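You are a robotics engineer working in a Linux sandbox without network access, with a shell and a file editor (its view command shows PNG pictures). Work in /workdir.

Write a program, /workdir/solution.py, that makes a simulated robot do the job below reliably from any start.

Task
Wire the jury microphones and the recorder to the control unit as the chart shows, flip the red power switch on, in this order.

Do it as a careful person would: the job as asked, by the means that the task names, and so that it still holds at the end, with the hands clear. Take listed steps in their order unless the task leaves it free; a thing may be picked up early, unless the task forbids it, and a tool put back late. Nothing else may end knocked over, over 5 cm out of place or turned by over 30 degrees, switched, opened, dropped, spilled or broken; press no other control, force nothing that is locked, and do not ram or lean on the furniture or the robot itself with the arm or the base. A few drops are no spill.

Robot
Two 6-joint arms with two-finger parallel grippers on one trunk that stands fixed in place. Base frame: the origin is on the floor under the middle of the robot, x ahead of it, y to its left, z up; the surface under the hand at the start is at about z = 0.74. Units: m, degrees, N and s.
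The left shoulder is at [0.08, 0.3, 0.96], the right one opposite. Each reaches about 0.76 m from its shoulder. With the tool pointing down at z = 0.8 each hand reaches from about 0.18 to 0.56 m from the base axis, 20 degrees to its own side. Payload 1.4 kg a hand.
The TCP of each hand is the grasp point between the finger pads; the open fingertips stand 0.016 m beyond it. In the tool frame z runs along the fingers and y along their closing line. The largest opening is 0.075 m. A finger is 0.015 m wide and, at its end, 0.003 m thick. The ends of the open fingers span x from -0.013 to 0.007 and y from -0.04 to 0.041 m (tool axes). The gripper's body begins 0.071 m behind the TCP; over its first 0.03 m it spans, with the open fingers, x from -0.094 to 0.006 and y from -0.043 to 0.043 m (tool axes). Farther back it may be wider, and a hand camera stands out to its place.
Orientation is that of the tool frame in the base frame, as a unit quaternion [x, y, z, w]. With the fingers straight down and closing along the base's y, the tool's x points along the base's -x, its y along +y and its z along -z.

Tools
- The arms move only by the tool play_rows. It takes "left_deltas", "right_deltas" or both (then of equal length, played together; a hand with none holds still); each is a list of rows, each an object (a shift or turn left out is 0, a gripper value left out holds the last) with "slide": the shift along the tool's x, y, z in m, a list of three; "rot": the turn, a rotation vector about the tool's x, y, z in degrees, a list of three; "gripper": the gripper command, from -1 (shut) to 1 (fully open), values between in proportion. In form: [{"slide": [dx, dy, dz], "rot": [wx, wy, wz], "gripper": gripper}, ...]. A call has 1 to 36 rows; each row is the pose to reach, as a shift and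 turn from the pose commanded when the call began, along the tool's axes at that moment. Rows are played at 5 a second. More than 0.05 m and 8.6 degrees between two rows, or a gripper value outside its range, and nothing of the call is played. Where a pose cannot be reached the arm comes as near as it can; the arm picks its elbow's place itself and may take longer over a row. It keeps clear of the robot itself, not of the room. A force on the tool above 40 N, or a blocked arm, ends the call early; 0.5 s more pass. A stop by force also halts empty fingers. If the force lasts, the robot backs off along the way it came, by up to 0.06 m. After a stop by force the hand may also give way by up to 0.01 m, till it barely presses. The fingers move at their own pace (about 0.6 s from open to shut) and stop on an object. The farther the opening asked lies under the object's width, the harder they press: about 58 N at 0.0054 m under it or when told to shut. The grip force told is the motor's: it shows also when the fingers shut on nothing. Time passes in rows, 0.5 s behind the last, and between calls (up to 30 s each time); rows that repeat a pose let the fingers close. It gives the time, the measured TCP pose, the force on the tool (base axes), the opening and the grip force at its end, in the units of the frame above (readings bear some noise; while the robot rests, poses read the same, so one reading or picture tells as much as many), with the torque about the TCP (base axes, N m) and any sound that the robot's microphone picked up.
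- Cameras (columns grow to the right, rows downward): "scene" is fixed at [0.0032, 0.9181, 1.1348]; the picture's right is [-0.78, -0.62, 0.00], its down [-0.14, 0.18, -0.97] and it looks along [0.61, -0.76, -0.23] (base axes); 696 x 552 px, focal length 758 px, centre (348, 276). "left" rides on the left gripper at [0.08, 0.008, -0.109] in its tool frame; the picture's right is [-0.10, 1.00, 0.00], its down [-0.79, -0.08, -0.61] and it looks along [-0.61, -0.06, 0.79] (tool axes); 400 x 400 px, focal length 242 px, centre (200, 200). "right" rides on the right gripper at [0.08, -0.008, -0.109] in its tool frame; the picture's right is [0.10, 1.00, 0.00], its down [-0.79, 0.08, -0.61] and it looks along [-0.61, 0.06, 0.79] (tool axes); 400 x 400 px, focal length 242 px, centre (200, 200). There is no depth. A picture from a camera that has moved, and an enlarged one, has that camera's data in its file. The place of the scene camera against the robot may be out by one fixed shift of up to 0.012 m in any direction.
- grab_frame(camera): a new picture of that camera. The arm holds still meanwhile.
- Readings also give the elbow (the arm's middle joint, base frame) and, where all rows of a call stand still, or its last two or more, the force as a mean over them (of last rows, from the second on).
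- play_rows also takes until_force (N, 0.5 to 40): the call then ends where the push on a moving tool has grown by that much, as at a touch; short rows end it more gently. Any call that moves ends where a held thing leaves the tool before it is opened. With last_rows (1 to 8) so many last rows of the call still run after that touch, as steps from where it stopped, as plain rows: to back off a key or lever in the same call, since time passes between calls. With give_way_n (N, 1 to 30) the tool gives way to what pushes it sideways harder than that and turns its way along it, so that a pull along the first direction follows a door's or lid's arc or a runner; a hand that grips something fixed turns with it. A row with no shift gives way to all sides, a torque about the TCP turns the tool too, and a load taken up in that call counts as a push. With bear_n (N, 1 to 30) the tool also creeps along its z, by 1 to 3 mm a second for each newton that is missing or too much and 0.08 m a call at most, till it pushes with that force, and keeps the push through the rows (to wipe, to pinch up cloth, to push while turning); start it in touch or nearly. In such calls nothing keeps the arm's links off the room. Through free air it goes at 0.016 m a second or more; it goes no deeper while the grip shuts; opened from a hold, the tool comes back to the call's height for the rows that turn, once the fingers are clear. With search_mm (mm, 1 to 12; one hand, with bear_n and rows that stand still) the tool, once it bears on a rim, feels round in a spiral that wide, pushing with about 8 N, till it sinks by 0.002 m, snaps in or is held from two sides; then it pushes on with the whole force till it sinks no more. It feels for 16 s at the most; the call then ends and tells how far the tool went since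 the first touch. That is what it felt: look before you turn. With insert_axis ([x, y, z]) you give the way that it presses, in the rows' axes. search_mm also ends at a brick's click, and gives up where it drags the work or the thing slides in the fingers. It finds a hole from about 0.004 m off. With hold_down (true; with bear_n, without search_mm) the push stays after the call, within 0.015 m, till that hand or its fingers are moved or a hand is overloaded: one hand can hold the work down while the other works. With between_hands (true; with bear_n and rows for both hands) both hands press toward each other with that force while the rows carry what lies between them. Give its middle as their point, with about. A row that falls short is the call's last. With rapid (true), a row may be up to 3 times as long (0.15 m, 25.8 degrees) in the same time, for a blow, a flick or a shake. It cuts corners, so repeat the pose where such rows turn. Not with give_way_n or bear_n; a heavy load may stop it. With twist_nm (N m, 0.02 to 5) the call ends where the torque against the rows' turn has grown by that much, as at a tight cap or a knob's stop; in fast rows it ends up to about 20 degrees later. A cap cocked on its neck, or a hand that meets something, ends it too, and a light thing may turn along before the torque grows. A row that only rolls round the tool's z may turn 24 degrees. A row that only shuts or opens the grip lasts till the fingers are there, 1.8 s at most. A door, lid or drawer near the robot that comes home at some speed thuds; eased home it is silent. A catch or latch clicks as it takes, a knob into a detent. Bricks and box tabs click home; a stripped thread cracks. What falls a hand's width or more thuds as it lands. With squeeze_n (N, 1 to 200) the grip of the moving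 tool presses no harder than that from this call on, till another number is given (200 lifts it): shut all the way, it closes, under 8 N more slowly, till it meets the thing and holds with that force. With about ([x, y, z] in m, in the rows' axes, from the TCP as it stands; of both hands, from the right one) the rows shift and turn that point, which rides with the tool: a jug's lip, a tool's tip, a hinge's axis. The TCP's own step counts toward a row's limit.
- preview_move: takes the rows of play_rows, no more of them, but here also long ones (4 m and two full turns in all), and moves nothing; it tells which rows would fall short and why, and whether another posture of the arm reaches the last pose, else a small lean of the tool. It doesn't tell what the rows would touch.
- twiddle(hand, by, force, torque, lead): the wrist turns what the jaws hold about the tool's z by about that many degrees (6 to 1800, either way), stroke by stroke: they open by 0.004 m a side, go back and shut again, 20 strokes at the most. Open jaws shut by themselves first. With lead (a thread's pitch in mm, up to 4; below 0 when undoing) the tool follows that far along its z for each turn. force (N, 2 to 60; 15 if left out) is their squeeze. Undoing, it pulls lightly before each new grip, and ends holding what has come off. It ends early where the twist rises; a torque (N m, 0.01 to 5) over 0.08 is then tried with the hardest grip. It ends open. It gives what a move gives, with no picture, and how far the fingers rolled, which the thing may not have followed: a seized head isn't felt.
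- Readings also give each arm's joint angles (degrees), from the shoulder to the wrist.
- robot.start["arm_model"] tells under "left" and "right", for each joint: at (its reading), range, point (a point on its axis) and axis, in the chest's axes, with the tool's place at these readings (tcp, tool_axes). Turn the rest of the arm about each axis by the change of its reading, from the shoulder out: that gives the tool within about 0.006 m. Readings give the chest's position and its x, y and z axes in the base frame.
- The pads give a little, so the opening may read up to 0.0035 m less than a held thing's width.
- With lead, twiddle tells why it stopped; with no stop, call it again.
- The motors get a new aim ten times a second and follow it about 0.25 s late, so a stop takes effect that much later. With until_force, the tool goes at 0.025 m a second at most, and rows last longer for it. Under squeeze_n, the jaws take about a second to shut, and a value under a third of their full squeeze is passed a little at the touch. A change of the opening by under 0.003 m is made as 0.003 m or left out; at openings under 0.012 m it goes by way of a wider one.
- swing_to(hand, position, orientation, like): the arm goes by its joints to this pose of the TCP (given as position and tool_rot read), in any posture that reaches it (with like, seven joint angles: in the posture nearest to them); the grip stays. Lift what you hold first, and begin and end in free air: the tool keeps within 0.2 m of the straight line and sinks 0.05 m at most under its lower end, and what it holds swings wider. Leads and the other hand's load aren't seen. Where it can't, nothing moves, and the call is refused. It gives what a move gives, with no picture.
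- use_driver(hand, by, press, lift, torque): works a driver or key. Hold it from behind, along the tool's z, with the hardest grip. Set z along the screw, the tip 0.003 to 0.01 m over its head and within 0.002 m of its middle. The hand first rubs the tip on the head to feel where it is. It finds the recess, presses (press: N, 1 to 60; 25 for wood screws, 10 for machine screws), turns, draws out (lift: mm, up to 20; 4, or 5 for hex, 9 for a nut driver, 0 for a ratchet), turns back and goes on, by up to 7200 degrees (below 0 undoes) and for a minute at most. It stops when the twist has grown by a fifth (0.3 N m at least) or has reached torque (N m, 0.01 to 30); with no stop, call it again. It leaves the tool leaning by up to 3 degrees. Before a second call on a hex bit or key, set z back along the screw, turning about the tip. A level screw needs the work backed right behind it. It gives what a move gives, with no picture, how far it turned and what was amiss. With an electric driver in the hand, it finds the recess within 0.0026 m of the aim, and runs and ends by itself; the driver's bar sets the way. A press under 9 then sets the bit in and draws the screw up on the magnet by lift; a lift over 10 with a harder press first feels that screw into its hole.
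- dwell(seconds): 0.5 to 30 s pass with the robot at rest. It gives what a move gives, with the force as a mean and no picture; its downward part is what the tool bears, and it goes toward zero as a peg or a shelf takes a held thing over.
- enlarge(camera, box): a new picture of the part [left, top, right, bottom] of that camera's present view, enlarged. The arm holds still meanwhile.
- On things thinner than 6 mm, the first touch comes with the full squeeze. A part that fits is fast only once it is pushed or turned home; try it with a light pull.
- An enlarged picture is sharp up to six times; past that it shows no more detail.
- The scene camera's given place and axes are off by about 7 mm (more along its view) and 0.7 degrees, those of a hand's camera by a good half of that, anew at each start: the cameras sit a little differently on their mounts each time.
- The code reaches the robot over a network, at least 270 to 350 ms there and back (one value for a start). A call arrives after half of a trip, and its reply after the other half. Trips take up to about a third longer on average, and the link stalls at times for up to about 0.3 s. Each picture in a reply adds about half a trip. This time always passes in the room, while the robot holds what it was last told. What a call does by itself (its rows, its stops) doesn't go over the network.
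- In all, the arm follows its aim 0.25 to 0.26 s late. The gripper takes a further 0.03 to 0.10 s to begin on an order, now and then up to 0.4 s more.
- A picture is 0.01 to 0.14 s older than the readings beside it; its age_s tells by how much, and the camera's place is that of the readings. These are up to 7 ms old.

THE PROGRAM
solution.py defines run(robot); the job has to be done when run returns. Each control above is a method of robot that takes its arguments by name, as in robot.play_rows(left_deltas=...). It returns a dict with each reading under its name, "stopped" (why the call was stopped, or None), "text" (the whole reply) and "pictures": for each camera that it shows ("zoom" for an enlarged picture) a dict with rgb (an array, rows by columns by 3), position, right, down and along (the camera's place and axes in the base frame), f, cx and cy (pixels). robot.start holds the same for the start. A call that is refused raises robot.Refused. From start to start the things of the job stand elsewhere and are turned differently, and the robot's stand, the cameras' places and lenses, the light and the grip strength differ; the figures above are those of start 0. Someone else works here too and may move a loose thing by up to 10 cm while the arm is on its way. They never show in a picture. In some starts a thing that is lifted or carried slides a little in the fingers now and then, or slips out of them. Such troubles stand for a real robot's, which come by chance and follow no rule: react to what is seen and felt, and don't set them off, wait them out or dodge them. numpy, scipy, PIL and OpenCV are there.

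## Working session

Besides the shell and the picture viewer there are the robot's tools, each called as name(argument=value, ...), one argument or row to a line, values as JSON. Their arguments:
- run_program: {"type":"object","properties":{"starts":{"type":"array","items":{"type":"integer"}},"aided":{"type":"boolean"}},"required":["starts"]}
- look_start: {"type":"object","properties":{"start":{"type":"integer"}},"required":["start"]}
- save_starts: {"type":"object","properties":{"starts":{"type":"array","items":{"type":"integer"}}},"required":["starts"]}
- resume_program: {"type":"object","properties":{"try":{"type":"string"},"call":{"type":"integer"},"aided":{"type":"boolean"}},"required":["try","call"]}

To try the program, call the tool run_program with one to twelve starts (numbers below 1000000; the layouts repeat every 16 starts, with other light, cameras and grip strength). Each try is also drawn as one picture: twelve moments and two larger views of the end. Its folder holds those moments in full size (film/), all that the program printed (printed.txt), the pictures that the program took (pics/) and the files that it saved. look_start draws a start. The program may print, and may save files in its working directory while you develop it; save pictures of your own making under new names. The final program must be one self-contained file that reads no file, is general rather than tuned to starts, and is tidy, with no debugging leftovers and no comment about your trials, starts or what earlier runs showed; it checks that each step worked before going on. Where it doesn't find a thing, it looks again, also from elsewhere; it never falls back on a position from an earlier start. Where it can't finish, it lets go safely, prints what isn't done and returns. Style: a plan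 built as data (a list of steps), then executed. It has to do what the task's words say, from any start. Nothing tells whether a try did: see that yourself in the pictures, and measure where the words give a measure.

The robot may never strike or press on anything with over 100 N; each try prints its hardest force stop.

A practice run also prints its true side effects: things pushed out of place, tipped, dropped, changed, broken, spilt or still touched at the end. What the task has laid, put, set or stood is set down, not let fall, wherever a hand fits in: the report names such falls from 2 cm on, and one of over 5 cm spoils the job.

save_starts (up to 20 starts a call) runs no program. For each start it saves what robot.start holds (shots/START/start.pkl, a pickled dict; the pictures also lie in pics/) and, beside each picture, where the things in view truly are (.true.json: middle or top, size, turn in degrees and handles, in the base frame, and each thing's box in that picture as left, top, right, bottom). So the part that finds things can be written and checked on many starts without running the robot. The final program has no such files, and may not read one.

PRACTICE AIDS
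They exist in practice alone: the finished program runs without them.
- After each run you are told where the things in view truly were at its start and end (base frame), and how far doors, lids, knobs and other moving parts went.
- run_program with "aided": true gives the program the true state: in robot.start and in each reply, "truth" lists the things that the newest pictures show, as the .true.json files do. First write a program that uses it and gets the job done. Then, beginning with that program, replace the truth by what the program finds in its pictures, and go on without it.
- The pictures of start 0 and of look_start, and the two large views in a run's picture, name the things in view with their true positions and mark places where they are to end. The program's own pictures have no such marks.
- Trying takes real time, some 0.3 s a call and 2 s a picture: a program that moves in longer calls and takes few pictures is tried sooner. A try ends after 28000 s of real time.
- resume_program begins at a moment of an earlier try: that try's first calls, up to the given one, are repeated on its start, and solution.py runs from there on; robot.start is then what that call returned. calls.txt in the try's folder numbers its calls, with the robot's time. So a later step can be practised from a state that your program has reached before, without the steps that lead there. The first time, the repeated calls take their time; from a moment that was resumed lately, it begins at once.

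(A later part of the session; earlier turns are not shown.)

```bash
cd /workdir && cat src/p6_grasps.py src/p8_plan.py
```

```text
# -------------------------------------------------------------------- grasps

GRASP_TILT = 30
GRASP_BACK = 25 * MM  # from the front of a plug's body to the fingertips' rear corner
CARRY_HEIGHT = TABLE + 45 * MM
PINCH_GAP = 15 * MM
AIMS = np.array([(0, 0), (0, 1.8), (0, -1.8), (1.8, 0), (-1.8, 0)]) * MM  # sideways and upward of a socket as seen


def hand_points(arm, gap):
    """Points all over the fingers, the gripper's body and the camera, in the tool frame."""
    shares = np.linspace(0, 1, 4)[:, None, None]
    fingers = [(part[:4] + shares * (part[4:] - part[:4])).reshape(-1, 3) for part in hand_parts(gap)]
    camera = arm.mount.apply(np.array(list(itertools.product((-16, 16), (-16, 16), (-26, 4)))) * MM)
    return np.vstack(fingers + [camera])


@dataclass
class Grasp:
    """A way to take a plug. held is the plug's pose in the tool frame once the pads have squared it up."""
    arm: Arm
    kind: PlugKind
    tool: Pose
    rise: np.ndarray
    gap: float
    held: Pose
    run_in: float = 0.0  # how far ahead of the grasp the fingers come down, to slide in beneath a crossing cable
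    run_out: float = 0.0  # how far the plug is drawn back before it is lifted

    @property
    def heading(self):
        return level_pose(0, 0, 0, np.radians(hand_numbers(self.tool)[4])).R[:, 0]

    @property
    def start(self):
        return self.tool.shifted(self.run_in * self.heading)

    def tool_for(self, plug_pose):
        return plug_pose @ self.held.inverse()

    def resting(self, plug_pose):
        """The tool's pose for laying the plug down below this pose, with room for the fingers to open."""
        tool = self.tool_for(plug_pose)
        points = np.vstack([plug_pose.apply(self.kind.body), tool.apply(hand_points(self.arm, self.kind.width + 10 * MM))])
        return tool.shifted(UP * (TABLE + 2.5 * MM - points[:, 2].min()))

    @property
    def plug(self):
        return self.arm.tool @ self.held


def make_grasp(arm, plug, tilt, twist, lean, gap, floor):
    """The grasp with the hand at these angles to the plug, and its lower fingertip this high over the table."""
    backward = abs(twist) > 90
    tool = hand_pose(0, 0, 0, tilt, np.degrees(wrap(plug.pose.yaw + np.radians(twist))), lean)
    squared = Pose(tool.R @ hand_pose(0, 0, 0, tilt).R.T, plug.middle)
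    height = TABLE + floor + (gap / 2 + 2 * MM) * abs(np.sin(np.radians(lean)))
    depth = min(5.5 * MM, plug.middle[2] - height)
    corner = squared.apply([plug.kind.length / 2 - GRASP_BACK, 0, -depth])
    tool = tool.shifted(corner - tool.apply(FINGERTIP))
    lying = (squared @ level_pose(0, 0, 0, np.pi * backward)).advanced(*-plug.kind.middle)
    return Grasp(arm, plug.kind, tool, squared.R[:, 2], gap, tool.inverse() @ lying)


def lanes(corner, heading, along, across):
    """A grid of points on either side of a line through this corner, as [side, along, across]."""
    frame = level_pose(*corner, np.arctan2(heading[1], heading[0]))
    return frame.apply([[[(x, side * y, 0) for y in across] for x in along] for side in (-1, 1)])


def clutter(picture, plug, grasp):
    """The share of the table under the closing fingers that cables cover, and whether another plug is in their way."""
    own = hull_of(picture, plug.pose.apply(np.vstack([plug.kind.body, plug.kind.relief])))[1]
    corner = grasp.tool.apply(FINGERTIP)
    margin = 2 * MM * picture.scale(corner)
    across = np.linspace(plug.kind.width / 2 + 3 * MM, grasp.gap / 2 + 3 * MM, 6)
    shares = []
    for name, height, run in (("is lead", 4 * MM, 0), ("is plug", 9 * MM, grasp.run_in)):
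        along = np.arange(min(run, 0) - 6 * MM, max(run, 0) + 11 * MM, 2 * MM)
        pixels = picture.project(lanes([*corner[:2], TABLE + height], grasp.heading, along, across)).reshape(-1, 2)
        apart = [cv2.pointPolygonTest(own, tuple(map(float, pixel)), True) < -margin for pixel in pixels]
        shares.append(picture.read(name, pixels) * apart)
    return shares[0].mean(), shares[1].sum() > 2


def crossings(picture, plug):
    """The places along a plug's axis where another cable comes up to it; none unless it does so on both sides."""
    along = np.arange(-plug.kind.tail - 4 * MM, plug.kind.tip + 12 * MM, 1.5 * MM)
    across = plug.kind.width / 2 + np.array([5, 7, 9]) * MM
    points = lanes(plug.pose.p + UP * 6 * MM, plug.pose.R[:, 0], along, across)
    cable = picture.sample("is lead", points) > picture.sample("is plug", points) + 0.5
    hits = ndimage.maximum_filter1d(cable, 3, axis=1).all(2)
    return along[hits.any(0) & hits.any(1).all()]


def cable_grips(picture, plug, in_open):
    """Places to pinch a plug's cable, as (cost, point, heading toward the plug): in the clear, beyond what crosses it."""
    *_, (_, paths, _) = follow_cable(picture, plug, in_open, 0.11)
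    points = on_table(paths[0, 1:])
    headings = -unit(np.gradient(points, axis=0))
    beside = [picture.sample("is lead", lanes(point, heading, np.arange(-12, 13, 2) * MM, np.arange(6, 13, 2) * MM))
              for point, heading in zip(points, headings)]
    crossed = np.array([sides.max((1, 2)).min() > 0.5 for sides in beside]) & (np.arange(len(points)) < 11)
    shown = ndimage.uniform_filter1d(picture.sample("is " + plug.kind.colour, points), 3)
    return [(k / 5 + 40 * beside[k].mean() + 3 * crossed[k:].any(), points[k], headings[k])
            for k in range(2, len(points) - 1) if shown[k] > 0.8]


def trailed(middle, grip, shift):
    """Where a plug ends up when its cable is drawn from this point by this shift."""
    leash = np.linalg.norm(middle - grip)
    for share in np.linspace(0, 1, 12):
        middle = grip + share * shift + leash * unit(middle - grip - share * shift)
    return middle


def overhead(point, heading, lead=0.0):
    """Poses from which a hand's camera looks steeply down on a point, the steepest first."""
    frame = level_pose(*point, np.radians(heading))
    return [hand_pose(*frame.apply([lead + ahead, 0, 0.09]), tilt, heading) for ahead, tilt in ((0.03, 0), (0.01, 10), (-0.02, 20))]


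class Push:
    """Pushes a held plug along its axis with a chosen force, by leading the soft joints."""

    # What the wrist gives, for each newton, beyond what the readings show.
    GIVE_BACK, GIVE_DOWN, GIVE_PITCH = 0.25 * MM, 0.15 * MM, 0.14
    # Small motions that free a stuck plug: sideways and upward in mm, pitch and yaw in degrees.
    STILL = [(0, 0, 0, 0)]
    SEEKING = [(4, 0, 0, 0), (0, 2, 0, 0), (-4, 0, 0, 0), (0, -2, 0, 0)] + STILL
    ROCKING = [[(0, 0, -2.5, 0), (0, 0, 2.5, 0)] + STILL, [(0, 0, 0, 5), (0, 0, 0, -5)] + STILL]

    def __init__(self, grasp):
        self.grasp, self.arm = grasp, grasp.arm
        self.force = 0.0
        self.slack = self.arm.slack
        self.arm.clicked = False

    def bear(self, aim, motions):
        """Push toward this pose of the plug. Gives how far the plug has stayed behind it, or None after a stop."""
        load = self.arm.yielding(self.grasp.plug.p, self.force * aim.R[:, 0]) @ self.slack
        commands = []
        for sideways, upward, pitch, yaw in motions:
            rocked = Pose(turn(np.radians([0, pitch - self.GIVE_PITCH * self.force, yaw])),
                          np.array([0, sideways * MM, upward * MM + self.GIVE_DOWN * self.force]))
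            commands += [self.arm.as_read(self.grasp.tool_for(aim @ rocked)) @ load] * min(2, len(motions))
        if self.arm.steer(*commands, stride=8 * MM):
            return -aim.inverse().apply(self.grasp.plug.p)[0]
        return None

    def feed(self, mouth):
        """Bring the tip into the socket with little force. Gives whether it went in."""
        for _ in range(25):
            ahead = mouth.inverse().apply(self.grasp.plug.p)[0]
            depth = self.grasp.kind.tip + ahead - self.GIVE_BACK * self.force
            if depth > 6 * MM:
                return True
            if self.force > 5.5:
                break
            lag = self.bear(mouth.advanced(x=ahead + 4 * MM), self.SEEKING if self.force > 3 else self.STILL)
            if lag is None:
                break
            if depth < -6 * MM:
                self.slack = self.slack.toward(self.arm.slack, 0.5)
            else:
                self.force = max(0.0, self.force + 0.2 * lag / MM)
        return False

    def press(self, height):
        """Press harder and harder, going along with the box if it slides, until the plug clicks or the force is spent."""
        start, spent = self.grasp.plug, 0
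        for stroke in range(35):
            plug = self.grasp.plug
            if self.arm.clicked or spent > 3 or start.inverse().apply(plug.p)[0] > self.grasp.kind.tip + 40 * MM:
                return
            aim = level_pose(*plug.p[:2], height, plug.yaw).advanced(x=2 * MM)
            lag = self.bear(aim, self.ROCKING[stroke % 2] if self.force > 10 else self.STILL)
            if lag is None:
                return
            if lag > -2 * MM:
                limit = self.arm.strongest(plug.p, aim.R[:, 0])
                spent += self.force >= limit - 0.5
                self.force = min(limit, self.force + 1.5)

    def relax(self):
        if not self.force:
            return
        eased = self.arm.read_tool.shifted(-self.GIVE_BACK * self.force * self.grasp.plug.R[:, 0])
        self.arm.steer(eased @ self.slack, stride=15 * MM)
        self.force = 0.0
        self.arm.steer(self.arm.read_tool)

    def is_stuck(self):
        """Whether the socket holds the plug against a pull that is too light to drag the box."""
        self.relax()
        start = self.grasp.plug
        self.arm.steer(self.arm.command.shifted(-11 * MM * start.R[:, 0]), stride=5 * MM)
        followed = -start.inverse().apply(self.grasp.plug.p)[0]
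        self.arm.steer(self.arm.read_tool)
        return followed < 5 * MM


# -------------------------------------------------------------------- switch

KNOB = np.array([35, 0, 67]) * MM  # the middle of its travel, in the control unit's frame
KNOB_SIZE = np.array([16, 12, 18]) * MM
KNOB_TRAVEL = 14 * MM


def sight_knob(picture, box):
    """The pose of the switch's knob and whether it stands at ON, the right end of its dark plate; None if unseen."""
    knob = box.advanced(*KNOB)
    count, _, sizes, centres = cv2.connectedComponentsWithStats(picture.channel("is red").astype(np.uint8))
    for blob in range(1, count):
        middle = picture.on_plane(centres[blob], knob.p[2])
        area = sizes[blob, cv2.CC_STAT_AREA] / picture.scale(middle) ** 2
        if np.linalg.norm(middle - knob.p) < 30 * MM and 150 * MM ** 2 < area < 480 * MM ** 2:
            knob = Pose(box.R, middle)
            beside = np.array(list(itertools.product((-7, -4, -1), (12, 15, 18), (-9,)))) * MM
            left, right = (np.median(picture.sample("grey", knob.apply(beside * [1, way, 1]))) for way in (1, -1))
            if min(left, right) < 0.7 * max(left, right):
                return knob, left < right
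    return None


# ---------------------------------------------------------------------- plan

LEADS = [
    ("red", ("recorder", "IN"), ("control", "REC")),
    ("blue", ("microphone 2", "OUT"), ("microphone 3", "IN")),
    ("blue", ("microphone 1", "OUT"), ("microphone 2", "IN")),
    ("blue", ("control", "MICS"), ("microphone 1", "IN")),
]

PLAN = [
    ("calibrate the left hand", Job.calibrate_hand, ("left",)),
    ("find the recorder and the control unit", Job.find_boxes, ("left", ["recorder", "control"])),
    ("calibrate the right hand", Job.calibrate_hand, ("right",)),
    ("find the microphones", Job.find_boxes, ("right", ["microphone 1", "microphone 2", "microphone 3"])),
    ("measure from the right", Job.measure_boxes, ("right", ["microphone 3", "microphone 2", "microphone 1"])),
    ("measure from the left", Job.measure_boxes, ("left", ["recorder", "control", "microphone 1"])),
    *[(f"join {' '.join(left)} to {' '.join(right)}", Job.connect, (colour, left, right)) for colour, left, right in LEADS],
    ("check the wiring", Job.check_wiring, ()),
    ("flip the power switch on", Job.switch_on, ()),
]


def run(robot):
    job = Job(robot)
    for number, (title, step, arguments) in enumerate(PLAN):
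        try:
            step(job, *arguments)
        except (Trouble, robot.Refused) as trouble:
            print(f"Could not {title}: {trouble}")
            print("Not done: " + "; ".join(title for title, *_ in PLAN[number:]))
            job.let_go()
            break
    job.park()
```

```bash
cd /workdir && sed -n 1,290p src/p7_job.py
```

```text
# ----------------------------------------------------------------------- job

class Job:
    def __init__(self, robot):
        self.arms = {side: Arm(robot, side) for side in ("left", "right")}
        self.room = Room(self.arms)
        self.home = set()
        self.pairs = {}
        self.mate = None
        self.grasp = None
        self.busy = None
        self.setbacks = 0
        self.dice = np.random.default_rng(0)

    def use(self, arm):
        """Give one arm the table; the other waits at its own side."""
        if self.busy not in (None, arm):
            self.park()
        self.busy = arm
        return arm

    def park(self):
        self.busy.travel(hand_pose(0.30, 0.36 * self.busy.sign, 0.95, 15))
        self.busy = None

    def arm_for(self, point):
        return self.use(self.arms["left" if point[1] > -0.02 else "right"])

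    # ---- survey

    def calibrate_hand(self, side):
        arm = self.use(self.arms[side])
        for x, y, z in ((0.33, 0.3, 0.885), (0.28, 0.36, 0.86), (0.36, 0.2, 0.87), (0.3, 0.1, 0.87)):
            arm.travel(hand_pose(x, y * arm.sign, z, 0), gap=OPEN)
            mount = fit_fingers(Picture(arm.zoom([100, 80, 300, 280]), arm))
            if mount is not None:
                arm.mount = mount
                return
        raise Trouble(f"the {side} camera doesn't show its fingertips")

    def find_boxes(self, side, names):
        """Find these boxes, which stand in this order from left to right."""
        arm = self.use(self.arms[side])
        sighted = {BOXES[name]: [] for name in names}
        for x, y, yaw in ((0.36, 0.22, 0), (0.36, 0.36, 0), (0.36, 0.08, 0), (0.3, 0.28, 10), (0.3, 0.14, -10)):
            arm.travel(hand_pose(x, y * arm.sign, 0.92, 36, yaw * arm.sign), gap=0)
            picture = arm.wide_picture()
            for kind, found in sighted.items():
                found += [(score, np.mean(list(sockets.values()), axis=0)[1], picture, sockets)
                          for score, sockets in sight_boxes(picture, kind)[:4] if score > kind.least_score]
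            rows = [row for row in itertools.product(*(sighted[BOXES[name]] for name in names))
                    if all(0.11 < left[1] - right[1] < 0.27 for left, right in zip(row, row[1:]))]
            if rows:
                row = dict(zip(names, max(rows, key=lambda row: sum(box[0] for box in row))))
                for source in dict.fromkeys(box[2] for box in row.values()):
                    self.room.introduce(source, {name: box[3] for name, box in row.items() if box[2] is source})
            if self.room.known.issuperset(names):
                return
        raise Trouble("not found: " + ", ".join(name for name in names if name not in self.room.known))

    def measure_boxes(self, side, names):
        """Look at these boxes from close by; that also calibrates the arm."""
        arm = self.use(self.arms[side])
        for name in names:
            self.view_box(arm, name)

    def view_box(self, arm, name):
        """Measure a box by its free sockets, wherever it has got to."""
        x, y, _ = self.room.box(name).p
        views = [hand_pose(x - back, y + offset, 0.87, 40, yaw)
                 for back, offset, yaw in ((0.12, 0, 0), (0.12, 0.04, -15), (0.12, -0.04, 15), (0.2, 0, 0), (0.16, 0, 0))]
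        for attempt, _ in enumerate(arm.visit(views, 0)):
            picture = arm.wide_picture()
            seen = self.room.observe([picture], reach=20 * MM)
            if any(box == name for box, _ in seen) or attempt and self.room.find_again(picture, name):
                return
        raise Trouble(f"the {name} isn't where it was")

    def sight_leads(self, kind):
        """The loose plugs of this kind, and the pictures that show them."""
        expected = sum(colour == kind.colour for colour, *_ in LEADS) * 2 - list(self.room.plugged.values()).count(kind)
        plugs, pictures = [], []
        for back, y, z in ((0.255, 0.18, 1.0), (0.21, 0.06, 0.95), (0.25, 0.32, 0.96)):
            for arm in sorted(self.arms.values(), key=lambda arm: arm is not self.busy):
                views = [hand_pose(self.front_line() - back, y * arm.sign, z, tilt) for tilt in (12, 18, 24)]
                for _ in itertools.islice(self.use(arm).visit(views, 0), 1):
                    pictures.append(arm.wide_picture())
                    plugs += sight_plugs(pictures[-1], kind, self.room.in_open)
            plugs = distinct_plugs(plugs)
            if sum(plug.score > 0.7 for plug in plugs) >= expected:
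                break
        return plugs[:expected or None], pictures

    def pair_plugs(self, kind, fixed=None):
        """Pair the loose plugs into leads; fixed is the seated end of a lead whose other end is loose."""
        plugs, pictures = self.sight_leads(kind)
        plugs += [fixed] if fixed else []
        costs = np.zeros((len(plugs), len(plugs)))
        if len(plugs) > 2:
            traced = np.min([[trace_cable(picture, plug, plugs, self.room.in_open) for plug in plugs]
                             for picture in pictures], axis=0)
            for (i, one), (j, other) in itertools.combinations(enumerate(plugs), 2):
                costs[i, j] = min(30, traced[i, j], traced[j, i]) + min(15, self.unlikeness(one, other, fixed))
        best = min(pairings(list(range(len(plugs)))), key=lambda pairs: sum(costs[pair] for pair in pairs))
        pairs = [(plugs[i], plugs[j]) for i, j in best]
        if fixed is None:
            self.pairs[kind] = pairs
        return pairs

    def unlikeness(self, one, other, fixed):
        """How badly two plugs fit to being one lead, going by how they lie and by the last pairing."""
        def strayed(plug, earlier):
            return (np.linalg.norm(plug.middle - earlier.middle) / (20 * MM)) ** 2

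        if other is fixed:
            return min(5, strayed(one, self.mate))
        earlier = [order for pair in self.pairs.get(one.kind, []) for order in (pair, pair[::-1])]
        return min([side_by_side(one, other)] + [strayed(one, a) + strayed(other, b) + 2 for a, b in earlier])

    # ---- wiring

    def connect(self, colour, left, right):
        """Join two sockets with a lead."""
        kind = PLUGS[colour]
        self.setbacks = 0
        for _ in range(20):
            filled = [socket for socket in (left, right) if socket in self.room.plugged]
            unsure = [socket for socket in filled if socket not in self.home]
            try:
                if unsure:
                    self.press_again(unsure[0])
                elif not filled:
                    self.plug_in(*self.first_end(kind, left, right))
                elif len(filled) == 1:
                    self.plug_in(*self.second_end(kind, filled[0], left, right))
                else:
                    return
            except Trouble as trouble:
                print(f"{' '.join(left)} to {' '.join(right)}: {trouble}; trying again")
                self.setbacks += 1
                self.let_go()
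        raise Trouble("too many tries")

    def first_end(self, kind, left, right):
        """Of the lead farthest right and in front, the plug and socket that leave the cable uncrossed and the mate free."""
        pairs = self.pair_plugs(kind)
        if not pairs:
            raise Trouble(f"no {kind.colour} lead in sight")
        one, other = min(pairs, key=lambda pair: sum(plug.pose.apply([-0.04, 0, 0]) @ [0.5, 1, 0] for plug in pair))
        if one.pose.inverse().apply(other.middle)[1] > other.pose.inverse().apply(one.middle)[1]:
            one, other = other, one
        options = [(self.room.socket(*left).p[1] - other.middle[1], one, left, other),
                   (one.middle[1] - self.room.socket(*right).p[1], other, right, one)]
        _, plug, socket, self.mate = sorted(options, key=lambda option: -option[0])[self.setbacks // 4 % 2]
        return plug, socket

    def second_end(self, kind, done, left, right):
        fixed = Plug(kind, self.room.socket(*done), 1.0)
        for plug, other in self.pair_plugs(kind, fixed):
            if other is fixed and plug is not fixed:
                self.mate = plug
                return plug, right if done == left else left
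        raise Trouble("the lead's loose end isn't in sight")

    def plug_in(self, plug, socket):
        grasp = self.pick(plug, socket) if self.setbacks % 4 != 2 else None
        if grasp is None:
            self.tug(plug)
            raise Trouble("the plug had to be drawn into the open")
        if not self.fit_to_insert(grasp, socket):
            return self.set_down(grasp)
        mouth = self.line_up(grasp, socket)
        for sideways, upward in AIMS:
            aim = mouth.advanced(0, sideways, upward)
            grasp.arm.approach(grasp.tool_for(aim.advanced(-grasp.kind.tip - 16 * MM)))
            push = Push(grasp)
            if push.feed(aim) or push.is_stuck():
                push.press(aim.p[2])
                if self.end_push(push, socket):
                    return
            self.room.loosen(socket[0], 3 * MM, 0.02)
            grasp.arm.move(grasp.tool_for(mouth.advanced(-grasp.kind.tip - 0.04)), stride=10 * MM)
            mouth = self.sight_socket(grasp, socket, mouth.p) or mouth
        raise Trouble("the plug doesn't go in")

    def end_push(self, push, socket):
        """Ease off, and leave the plug if the socket has taken it. Gives whether it has."""
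        arm, name = push.arm, socket[0]
        if not (arm.clicked or push.is_stuck()):
            self.room.plugged.pop(socket, None)
            return False
        push.relax()
        if arm.clicked:
            self.home.add(socket)
        self.room.follow(*socket, push.grasp.plug)
        self.room.plugged[socket] = push.grasp.kind
        self.setbacks = 0
        self.release()
        if self.room.free_sockets(name):
            self.view_box(arm, name)
        return True

    def view_plugged(self, arm, socket):
        """The plug in this socket as seen from above, or None if it isn't there."""
        kind = self.room.plugged[socket]
        plug = Plug(kind, self.room.socket(*socket), 1.0)
        views = [hand_pose(*plug.middle + [-back, 0, 0.085], tilt, yaw)
                 for back, tilt, yaw in ((0.01, 18, 0), (0.03, 25, 15), (0.03, 25, -15), (0.07, 35, 0))]
        for _ in arm.visit(views, 0.05):
            picture = arm.close_picture(plug.middle, 0.11)
            pose = slide_outline(picture, kind, plug.pose, 25 * MM)[1]
            pose, agreed = fit_plug([picture], kind, pose, np.r_[10 * MM, 10 * MM, 4 * MM, np.radians([4, 3, 8])])
            if agreed > 0.5 and pose.p[2] > TABLE + 18 * MM:
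                return Plug(kind, pose, agreed)
        return None

    def press_again(self, socket):
        """Take a fresh, flatter grip on a plug that hasn't clicked, and push it home."""
        arm = self.arm_for(self.room.socket(*socket).p)
        plug = self.view_plugged(arm, socket)
        if plug is None:
            del self.room.plugged[socket]
            raise Trouble("the plug has fallen out")
        mouth = self.room.socket(*socket)
        plug.pose = level_pose(*plug.pose.p[:2], mouth.p[2], plug.pose.yaw)
        grasps = [make_grasp(arm, plug, tilt, 0, 0, plug.kind.width + 12 * MM, 0) for tilt in (48, 40, GRASP_TILT)]
        self.take(next((grasp for grasp in grasps if arm.reaches(grasp.tool)), grasps[-1]), plug)
        push = Push(self.grasp)
        push.press(mouth.p[2])
        if not self.end_push(push, socket):
            raise Trouble("the plug has come out")

    def fit_to_insert(self, grasp, socket):
        tool = grasp.tool_for(self.room.socket(*socket))
        points = tool.apply(hand_points(grasp.arm, grasp.kind.width))
        return (self.room.clearance(points) > 3 * MM and points[:, 2].min() > TABLE + 12 * MM
                and abs(hand_numbers(tool)[4]) < 45 and grasp.arm.reaches(tool)
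                and grasp.arm.reaches(tool.shifted([-0.07, 0, 0.02])))

    def whim(self):
        """A random cost that lets other options have their chance after setbacks."""
        return self.dice.random() * min(self.setbacks, 3)

    def choose_grasp(self, plug, socket, arms, picture=None):
        """The handiest grasp that keeps clear of the boxes and, with a picture, of other leads; None if there is none."""
        options = []
        for arm, tilt, twist, cant in itertools.product(
                arms, (GRASP_TILT, 15, 0), (0, -10, 10, -20, 20, 180, 165, 195), (0, -9, 9, -20, 20)):
            cost = ((GRASP_TILT - tilt) / 15 + min(abs(twist), abs(twist - 180)) / 8 + (cant / 9) ** 2 + self.whim()
                    + 10 * (tilt < GRASP_TILT or abs(twist) > 90) - 3 * arm.sign * self.room.socket(*socket).p[1])
            roll = np.clip(plug.roll, -35, 35) * (abs(plug.roll) > 6)
            options.append((cost, arm, tilt, twist, cant + (roll if abs(twist) < 90 else -roll)))
        crossed = crossings(picture, plug) if picture else []
        best, least = None, np.inf
        for cost, arm, tilt, twist, lean in sorted(options, key=lambda option: option[0]):
            if cost >= least:
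                break
            grasp = make_grasp(arm, plug, tilt, twist, lean, plug.kind.width + 14 * MM, 1.5 * MM)
            if not arm.reaches(grasp.tool):
                continue
            if tilt == GRASP_TILT and abs(twist) < 90 and not self.fit_to_insert(grasp, socket):
                cost += 10
            for play, floor in itertools.product(np.array([14, 10, 7]) * MM, (1.5 * MM, 5 * MM)):
                sweep = plug.kind.length * abs(np.sin(np.radians(twist))) / 2
                grasp = make_grasp(arm, plug, tilt, twist, lean, plug.kind.width + play + sweep, floor)
                extra = self.grasp_cost(grasp, plug, socket, picture, crossed, floor > 2 * MM)
                total = cost + extra + (14 * MM - play) / (7 * MM) + self.whim()
                if total < least:
                    best, least = grasp, total
        return best

    def grasp_cost(self, grasp, plug, socket, picture, crossed, high):
        """How tight a grasp is among the things around. Where a cable crosses the plug, this also sets its run-in."""
        runs = [(0.0, 0.0, 4 * (len(crossed) > 0))]
        if len(crossed) and abs(wrap(np.radians(hand_numbers(grasp.tool)[4]) - plug.pose.yaw)) < 0.1:
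            onward = plug.pose.inverse().apply(self.room.socket(*socket).advanced(-0.07).p)[0] > -0.03
            runs += [(max(0.0, crossed.max() + GRASP_BACK + 22 * MM), 0.0, 2 * (not onward)),
                     (min(0.0, crossed.min() + GRASP_BACK - 22 * MM), plug.kind.tip + 10 * MM - crossed.min(), 2 * onward)]
        points = grasp.tool.apply(hand_points(grasp.arm, grasp.gap))
        for grasp.run_in, grasp.run_out, cost in sorted(runs, key=lambda run: run[2]):
            shifts = np.outer([0, grasp.run_in / 2, grasp.run_in, -grasp.run_out], grasp.heading)
            room = self.room.clearance((points + shifts[:, None]).reshape(-1, 3))
            covered, blocked = clutter(picture, plug, grasp) if picture else (0, False)
            if room > 1.5 * MM and not blocked:
                return cost + 4 * max(0, 1 - room / (8 * MM)) + (2 + 5 * covered if high else min(60 * covered, 8))
        return np.inf

    def measure_plug(self, plug, pictures, reach):
```

```bash
cd /workdir && sed -n 291,540p src/p7_job.py
```

```text
        """Fit a loose plug to close pictures."""
        pose = slide_outline(pictures[-1], plug.kind, plug.pose, reach)[1] if reach else plug.pose
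        spread = np.r_[10 * MM, 10 * MM, 2 * MM, np.radians([8, 4, 15])]
        pose, agreed = fit_plug(pictures, plug.kind, pose, spread)
        if agreed < 0.5:
            raise Trouble("the plug isn't where it was")
        return Plug(plug.kind, pose, agreed)

    def pick(self, plug, socket):
        """Take a loose plug. Gives the grasp, or None if the fingers have no room there."""
        grasp = self.choose_grasp(plug, socket, self.arms.values())
        if grasp is None:
            return None
        arm = self.use(grasp.arm)
        views = overhead(plug.middle, hand_numbers(grasp.tool)[4])
        arm.travel(next(filter(arm.reaches, views), raised(grasp.tool, TRAVEL_HEIGHT)), gap=0.05)
        above = arm.close_picture(plug.middle, 0.12)
        above.mark_plugs(plug.middle)
        plug = self.measure_plug(plug, [above], 20 * MM)
        if plug.middle[2] > TABLE + 16 * MM and self.room.clearance(plug.middle[None]) < 15 * MM:
            raise Trouble("that plug is in a socket already")
        grasp = self.choose_grasp(plug, socket, [arm], above)
        if grasp:
            self.take(grasp, plug)
        return grasp

    def take(self, grasp, plug):
        """Go down to a plug, look once more, and close the fingers on it."""
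        arm, hover = grasp.arm, grasp.rise * (0.034 if grasp.run_in else 0.022)
        arm.move(grasp.tool.shifted(grasp.rise * 0.07), grasp.tool.shifted(hover), gap=grasp.gap)
        nearer = self.measure_plug(plug, [arm.close_picture(plug.middle, 0.07)], 0)
        shift = nearer.middle - plug.middle
        if np.linalg.norm(shift) > 8 * MM:
            raise Trouble("the plug has moved")
        grasp.tool = grasp.tool.shifted(shift * [1, 1, 0])
        if grasp.run_in:
            arm.approach(grasp.start.shifted(hover), grasp.start.shifted(grasp.rise * 0.016))
        arm.land(grasp.start, grasp.tool)
        self.grasp = grasp
        grasp.held = grasp.held.shifted((arm.tool.inverse() @ grasp.tool).p * [1, 0, 1])
        arm.set_fingers(0)
        try:
            if not -2.2 * MM < arm.gap - plug.kind.width < 1.2 * MM:
                raise Trouble(f"the fingers closed to {arm.gap / MM:.1f} mm")
            self.measure_held(grasp)
        except Trouble:
            self.release()
            raise
        if grasp.run_out:
            arm.haul(arm.tool.shifted(UP * 4 * MM - grasp.run_out * grasp.heading))

    def tug(self, plug):
        """Pinch the cable behind a plug that is hard to get at, and draw the plug into the open."""
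        spot = plug.pose.apply([-0.06, 0, 0])
        arm, yaw = self.arm_for(spot), np.degrees(plug.pose.yaw)
        views = [view for heading in (yaw, yaw / 2, 0) for view in overhead(spot, heading, -0.015)]
        for _ in itertools.islice(arm.visit(views, 0.05), 2):
            picture = arm.close_picture(spot, 0.2)
            seen = self.measure_plug(plug, [picture], 20 * MM)
            pinches = sorted(self.pinches(arm, picture, seen), key=lambda pinch: pinch[0])
            pinch = next((pinch for pinch in pinches if arm.reaches(pinch[1])), None)
            if pinch:
                break
        else:
            raise Trouble("no way to get at the plug or its cable")
        _, tool, point, heading = pinch
        shift = self.way_out(arm, tool, seen.middle, point, heading)
        arm.move(tool.shifted(UP * 0.07), tool.shifted(UP * 0.02), gap=PINCH_GAP)
        arm.land(tool)
        arm.set_fingers(0)
        try:
            if not 0.4 * MM < arm.gap < 6 * MM:
                raise Trouble("the fingers missed the cable")
            arm.haul(tool.shifted(UP * 0.008 + shift / 6), tool.shifted(UP * 0.012 + shift))
        finally:
            arm.set_fingers(PINCH_GAP)

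    def pinches(self, arm, picture, plug):
        """Hand poses that pinch this plug's cable clear of the boxes, as (cost, pose, point, heading)."""
        for (cost, point, heading), tilt, lean, way in itertools.product(
                cable_grips(picture, plug, self.room.in_open), (8, 22), (0, -18, 18), (1, -1)):
            tool = hand_pose(0, 0, 0, tilt, np.degrees(np.arctan2(way * heading[1], way * heading[0])), lean)
            tool = tool.shifted(point - 4 * MM * way * heading - tool.apply(FINGERTIP))
            points = tool.apply(hand_points(arm, PINCH_GAP))
            sink = points[:, 2].min() - TABLE - 0.3 * MM
            if self.room.clearance(points - UP * sink) > 3 * MM:
                yield cost + tilt / 15 + abs(lean) / 6 + self.whim(), tool.shifted(-UP * sink), point, heading

    def way_out(self, arm, tool, middle, point, heading):
        """How to shift a pinched cable so that its plug comes to lie clear of the boxes and their cables."""
        options = []
        points = tool.apply(hand_points(arm, PINCH_GAP))
        for angle, length in itertools.product(np.radians(np.arange(-100, 101, 20)), (0.05, 0.075, 0.1)):
            shift = -length * turn(UP * angle) @ heading
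            end = trailed(middle, point, shift)
            free = min(self.room.clearance(points + share * shift) for share in (0.3, 0.6, 1))
            if free > 3 * MM and arm.reaches(tool.shifted(shift)):
                cables = [self.room.socket(*socket).inverse().apply(end)[1] for socket in self.room.plugged]
                off_band = [abs(self.front_line() - 0.125 - x) for x in (end[0], (point + shift)[0] + 0.02)]
                options.append((np.clip(1 - np.abs(cables) / 0.05, 0, 1).sum() * 4 + (max(off_band) / 0.05) ** 2
                                + abs(angle) / 2 + 10 * length + self.whim() / 2, shift))
        if not options:
            raise Trouble("no room to draw the plug out")
        return min(options, key=lambda option: option[0])[1]

    def measure_held(self, grasp):
        """Measure how the plug sits in the fingers. Gives the picture."""
        if grasp.arm.gap < grasp.kind.width - 5 * MM:
            raise Trouble("the plug has slipped out")
        picture = grasp.arm.close_picture(grasp.plug.p, 0.075)
        held, agreed = fit_held(picture, grasp.kind, grasp.held)
        if agreed < 0.45:
            raise Trouble("the plug isn't square in the fingers")
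        grasp.held = held
        return picture

    def front_line(self):
        return min(self.room.box(name).apply([0, way * BOXES[name].width / 2, 0])[0] for name in BOXES for way in (-1, 1))

    def bring(self, grasp, target):
        """Carry the plug low over the table to this pose."""
        start = grasp.plug
        lifted = start.shifted(grasp.rise * 0.02) if start.p[2] < TABLE + 25 * MM else start
        line = self.front_line() - grasp.kind.tip - 0.045
        ends = [raised(level_pose(min(pose.p[0], line), *pose.p[1:], pose.yaw), CARRY_HEIGHT) for pose in (lifted, target)]
        grasp.arm.haul(*map(grasp.tool_for, (lifted, *ends, target)))

    def sight_socket(self, grasp, socket, expected):
        """Measure the held plug and its socket. Gives the socket's pose as this view has it, or None if it is hidden."""
        picture = self.measure_held(grasp)
        if abs(grasp.plug.inverse().apply(expected)[1]) > 20 * MM:
            picture = grasp.arm.close_picture(expected, 0.13)
        picture.cover((picture.tool @ grasp.held).apply(grasp.kind.metal))
        self.room.loosen(socket[0], 1 * MM, 0.005)
        if socket in self.room.observe([picture], [socket[0]], reach=14 * MM):
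            return grasp.arm.tool @ picture.tool.inverse() @ self.room.socket(*socket)
        return None

    def line_up(self, grasp, socket):
        """Bring the plug before its socket, or beside it if the fingers hide it. Gives the socket's pose."""
        for offset, height in ((0, 0), (-0.042, 0.02), (0.048, 0.02), (-0.055, 0.035)):
            mouth = self.room.socket(*socket)
            self.bring(grasp, mouth.advanced(-grasp.kind.tip - 0.042, offset * grasp.arm.sign, height))
            seen = self.sight_socket(grasp, socket, mouth.p)
            if seen and (offset or np.linalg.norm(seen.p - mouth.p) > 4 * MM):
                grasp.arm.move(grasp.tool_for(seen.advanced(-grasp.kind.tip - 0.04)), stride=10 * MM)
                return self.sight_socket(grasp, socket, seen.p) or seen
            if seen:
                return seen
            self.room.loosen(socket[0], 4 * MM, 0.03)
        self.let_go()
        self.view_box(grasp.arm, socket[0])
        raise Trouble("the socket isn't where it was")

    def set_down(self, grasp):
        """Lay the plug down where it can be taken in the right way."""
        arm, plug = grasp.arm, grasp.plug
        for yaw in np.radians([0, 20, 40, 60, 80]) * np.sign(plug.yaw):
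            place = level_pose(min(plug.p[0], self.front_line() - 0.09), plug.p[1], TABLE + 8 * MM, yaw)
            if arm.reaches(grasp.tool_for(place)):
                break
        self.bring(grasp, raised(place, CARRY_HEIGHT))
        arm.land(grasp.resting(place))
        self.release()

    def release(self):
        self.grasp.arm.set_fingers(self.grasp.kind.width + 10 * MM)
        self.grasp = None
        self.withdraw()

    def withdraw(self):
        """Lift the open hand straight away from the table."""
        arm = self.busy
        if arm and arm.tool.p[2] < TRAVEL_HEIGHT - 0.02:
            arm.command = arm.read_tool
            arm.steer(arm.read_tool.shifted([-0.004, 0, 0.02]), raised(arm.read_tool.shifted([-0.02, 0, 0]), TRAVEL_HEIGHT),
                      stride=12 * MM)

    def let_go(self):
        """Lay down whatever is held, and lift the hand clear."""
        grasp = self.grasp
        if grasp is None:
            return self.withdraw()
        arm, plug = grasp.arm, grasp.plug
        arm.command = arm.read_tool
        if plug.p[2] > TABLE + 14 * MM and arm.gap > 3 * MM:
            back = level_pose(min(plug.p[0], self.front_line() - 0.08), *plug.p[1:], plug.yaw)
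            rest = grasp.resting(back)
            if arm.steer(arm.as_read(grasp.tool_for(back)), arm.as_read(rest.shifted(UP * 8 * MM)), stride=10 * MM):
                arm.steer(arm.as_read(rest), stride=2 * MM)
        self.release()

    def check_wiring(self):
        """Make sure that no plug lies loose; put back any that has come out."""
        for _ in range(3):
            if not any(plug.score > 0.65 for kind in PLUGS.values() for plug in self.sight_leads(kind)[0]):
                return
            for socket in sorted(self.room.plugged, key=lambda socket: self.room.socket(*socket).p[1]):
                if self.view_plugged(self.arm_for(self.room.socket(*socket).p), socket) is None:
                    print(f"{' '.join(socket)} is empty")
                    del self.room.plugged[socket]
                    self.home.discard(socket)
            if len(self.home) == 2 * len(LEADS):
                return
            for lead in LEADS:
                self.connect(*lead)
        raise Trouble("plugs keep coming out")

    # ---- switch

    def view_switch(self, arm):
        box = self.room.box("control")
        views = [hand_pose(*box.apply(KNOB + [-back, offset, 0.08]), tilt, np.degrees(box.yaw))
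                 for back, offset, tilt in ((0, 0, 18), (0.02, 0.02, 25), (0.02, -0.02, 25), (0.04, 0, 32))]
        for _ in arm.visit(views, OPEN):
            seen = sight_knob(arm.close_picture(box.apply(KNOB), 0.12), box)
            if seen:
                return seen
        raise Trouble("the switch isn't in sight")

    def switch_on(self):
        """Grip the knob and slide it to ON, bearing down on it so that the unit stays put."""
        arm = self.arm_for(self.room.box("control").p)
        for attempt in range(4):
            knob, on = self.view_switch(arm)
            if on:
                return
            tools = [hand_pose(*knob.apply([-5 * MM, 0, 14 * MM]), tilt, np.degrees(knob.yaw)) for tilt in (20, 26, 32)]
            tool = next(filter(arm.reaches, tools), tools[-1])
            arm.move(tool.shifted(UP * 0.025), gap=0.034)
            arm.approach(tool)
            arm.set_fingers(0)
            start, slack, arm.clicked = arm.read_tool, arm.slack, False
            way = -knob.R[:, 1]
            for force in np.arange(3, arm.strongest(knob.p, way), 1.5):
                slid = (arm.read_tool.p - start.p) @ way
                if slid - 0.4 * MM * force > KNOB_TRAVEL + 4 * MM or arm.gap < KNOB_SIZE[1] / 2:
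                    break
                clicked = arm.clicked
                load = arm.yielding(knob.p, force * way - max(0, force - 4) * (1 + attempt / 2) * UP)
                if not arm.steer(start.shifted((slid + 2 * MM) * way) @ load @ slack, stride=10 * MM) or clicked:
                    break
            arm.steer(arm.read_tool @ slack, stride=15 * MM)
            arm.set_fingers(0.034)
            arm.move(arm.tool.shifted(UP * 0.03), stride=15 * MM)
        if not self.view_switch(arm)[1]:
            raise Trouble("the switch doesn't stay at ON")
```

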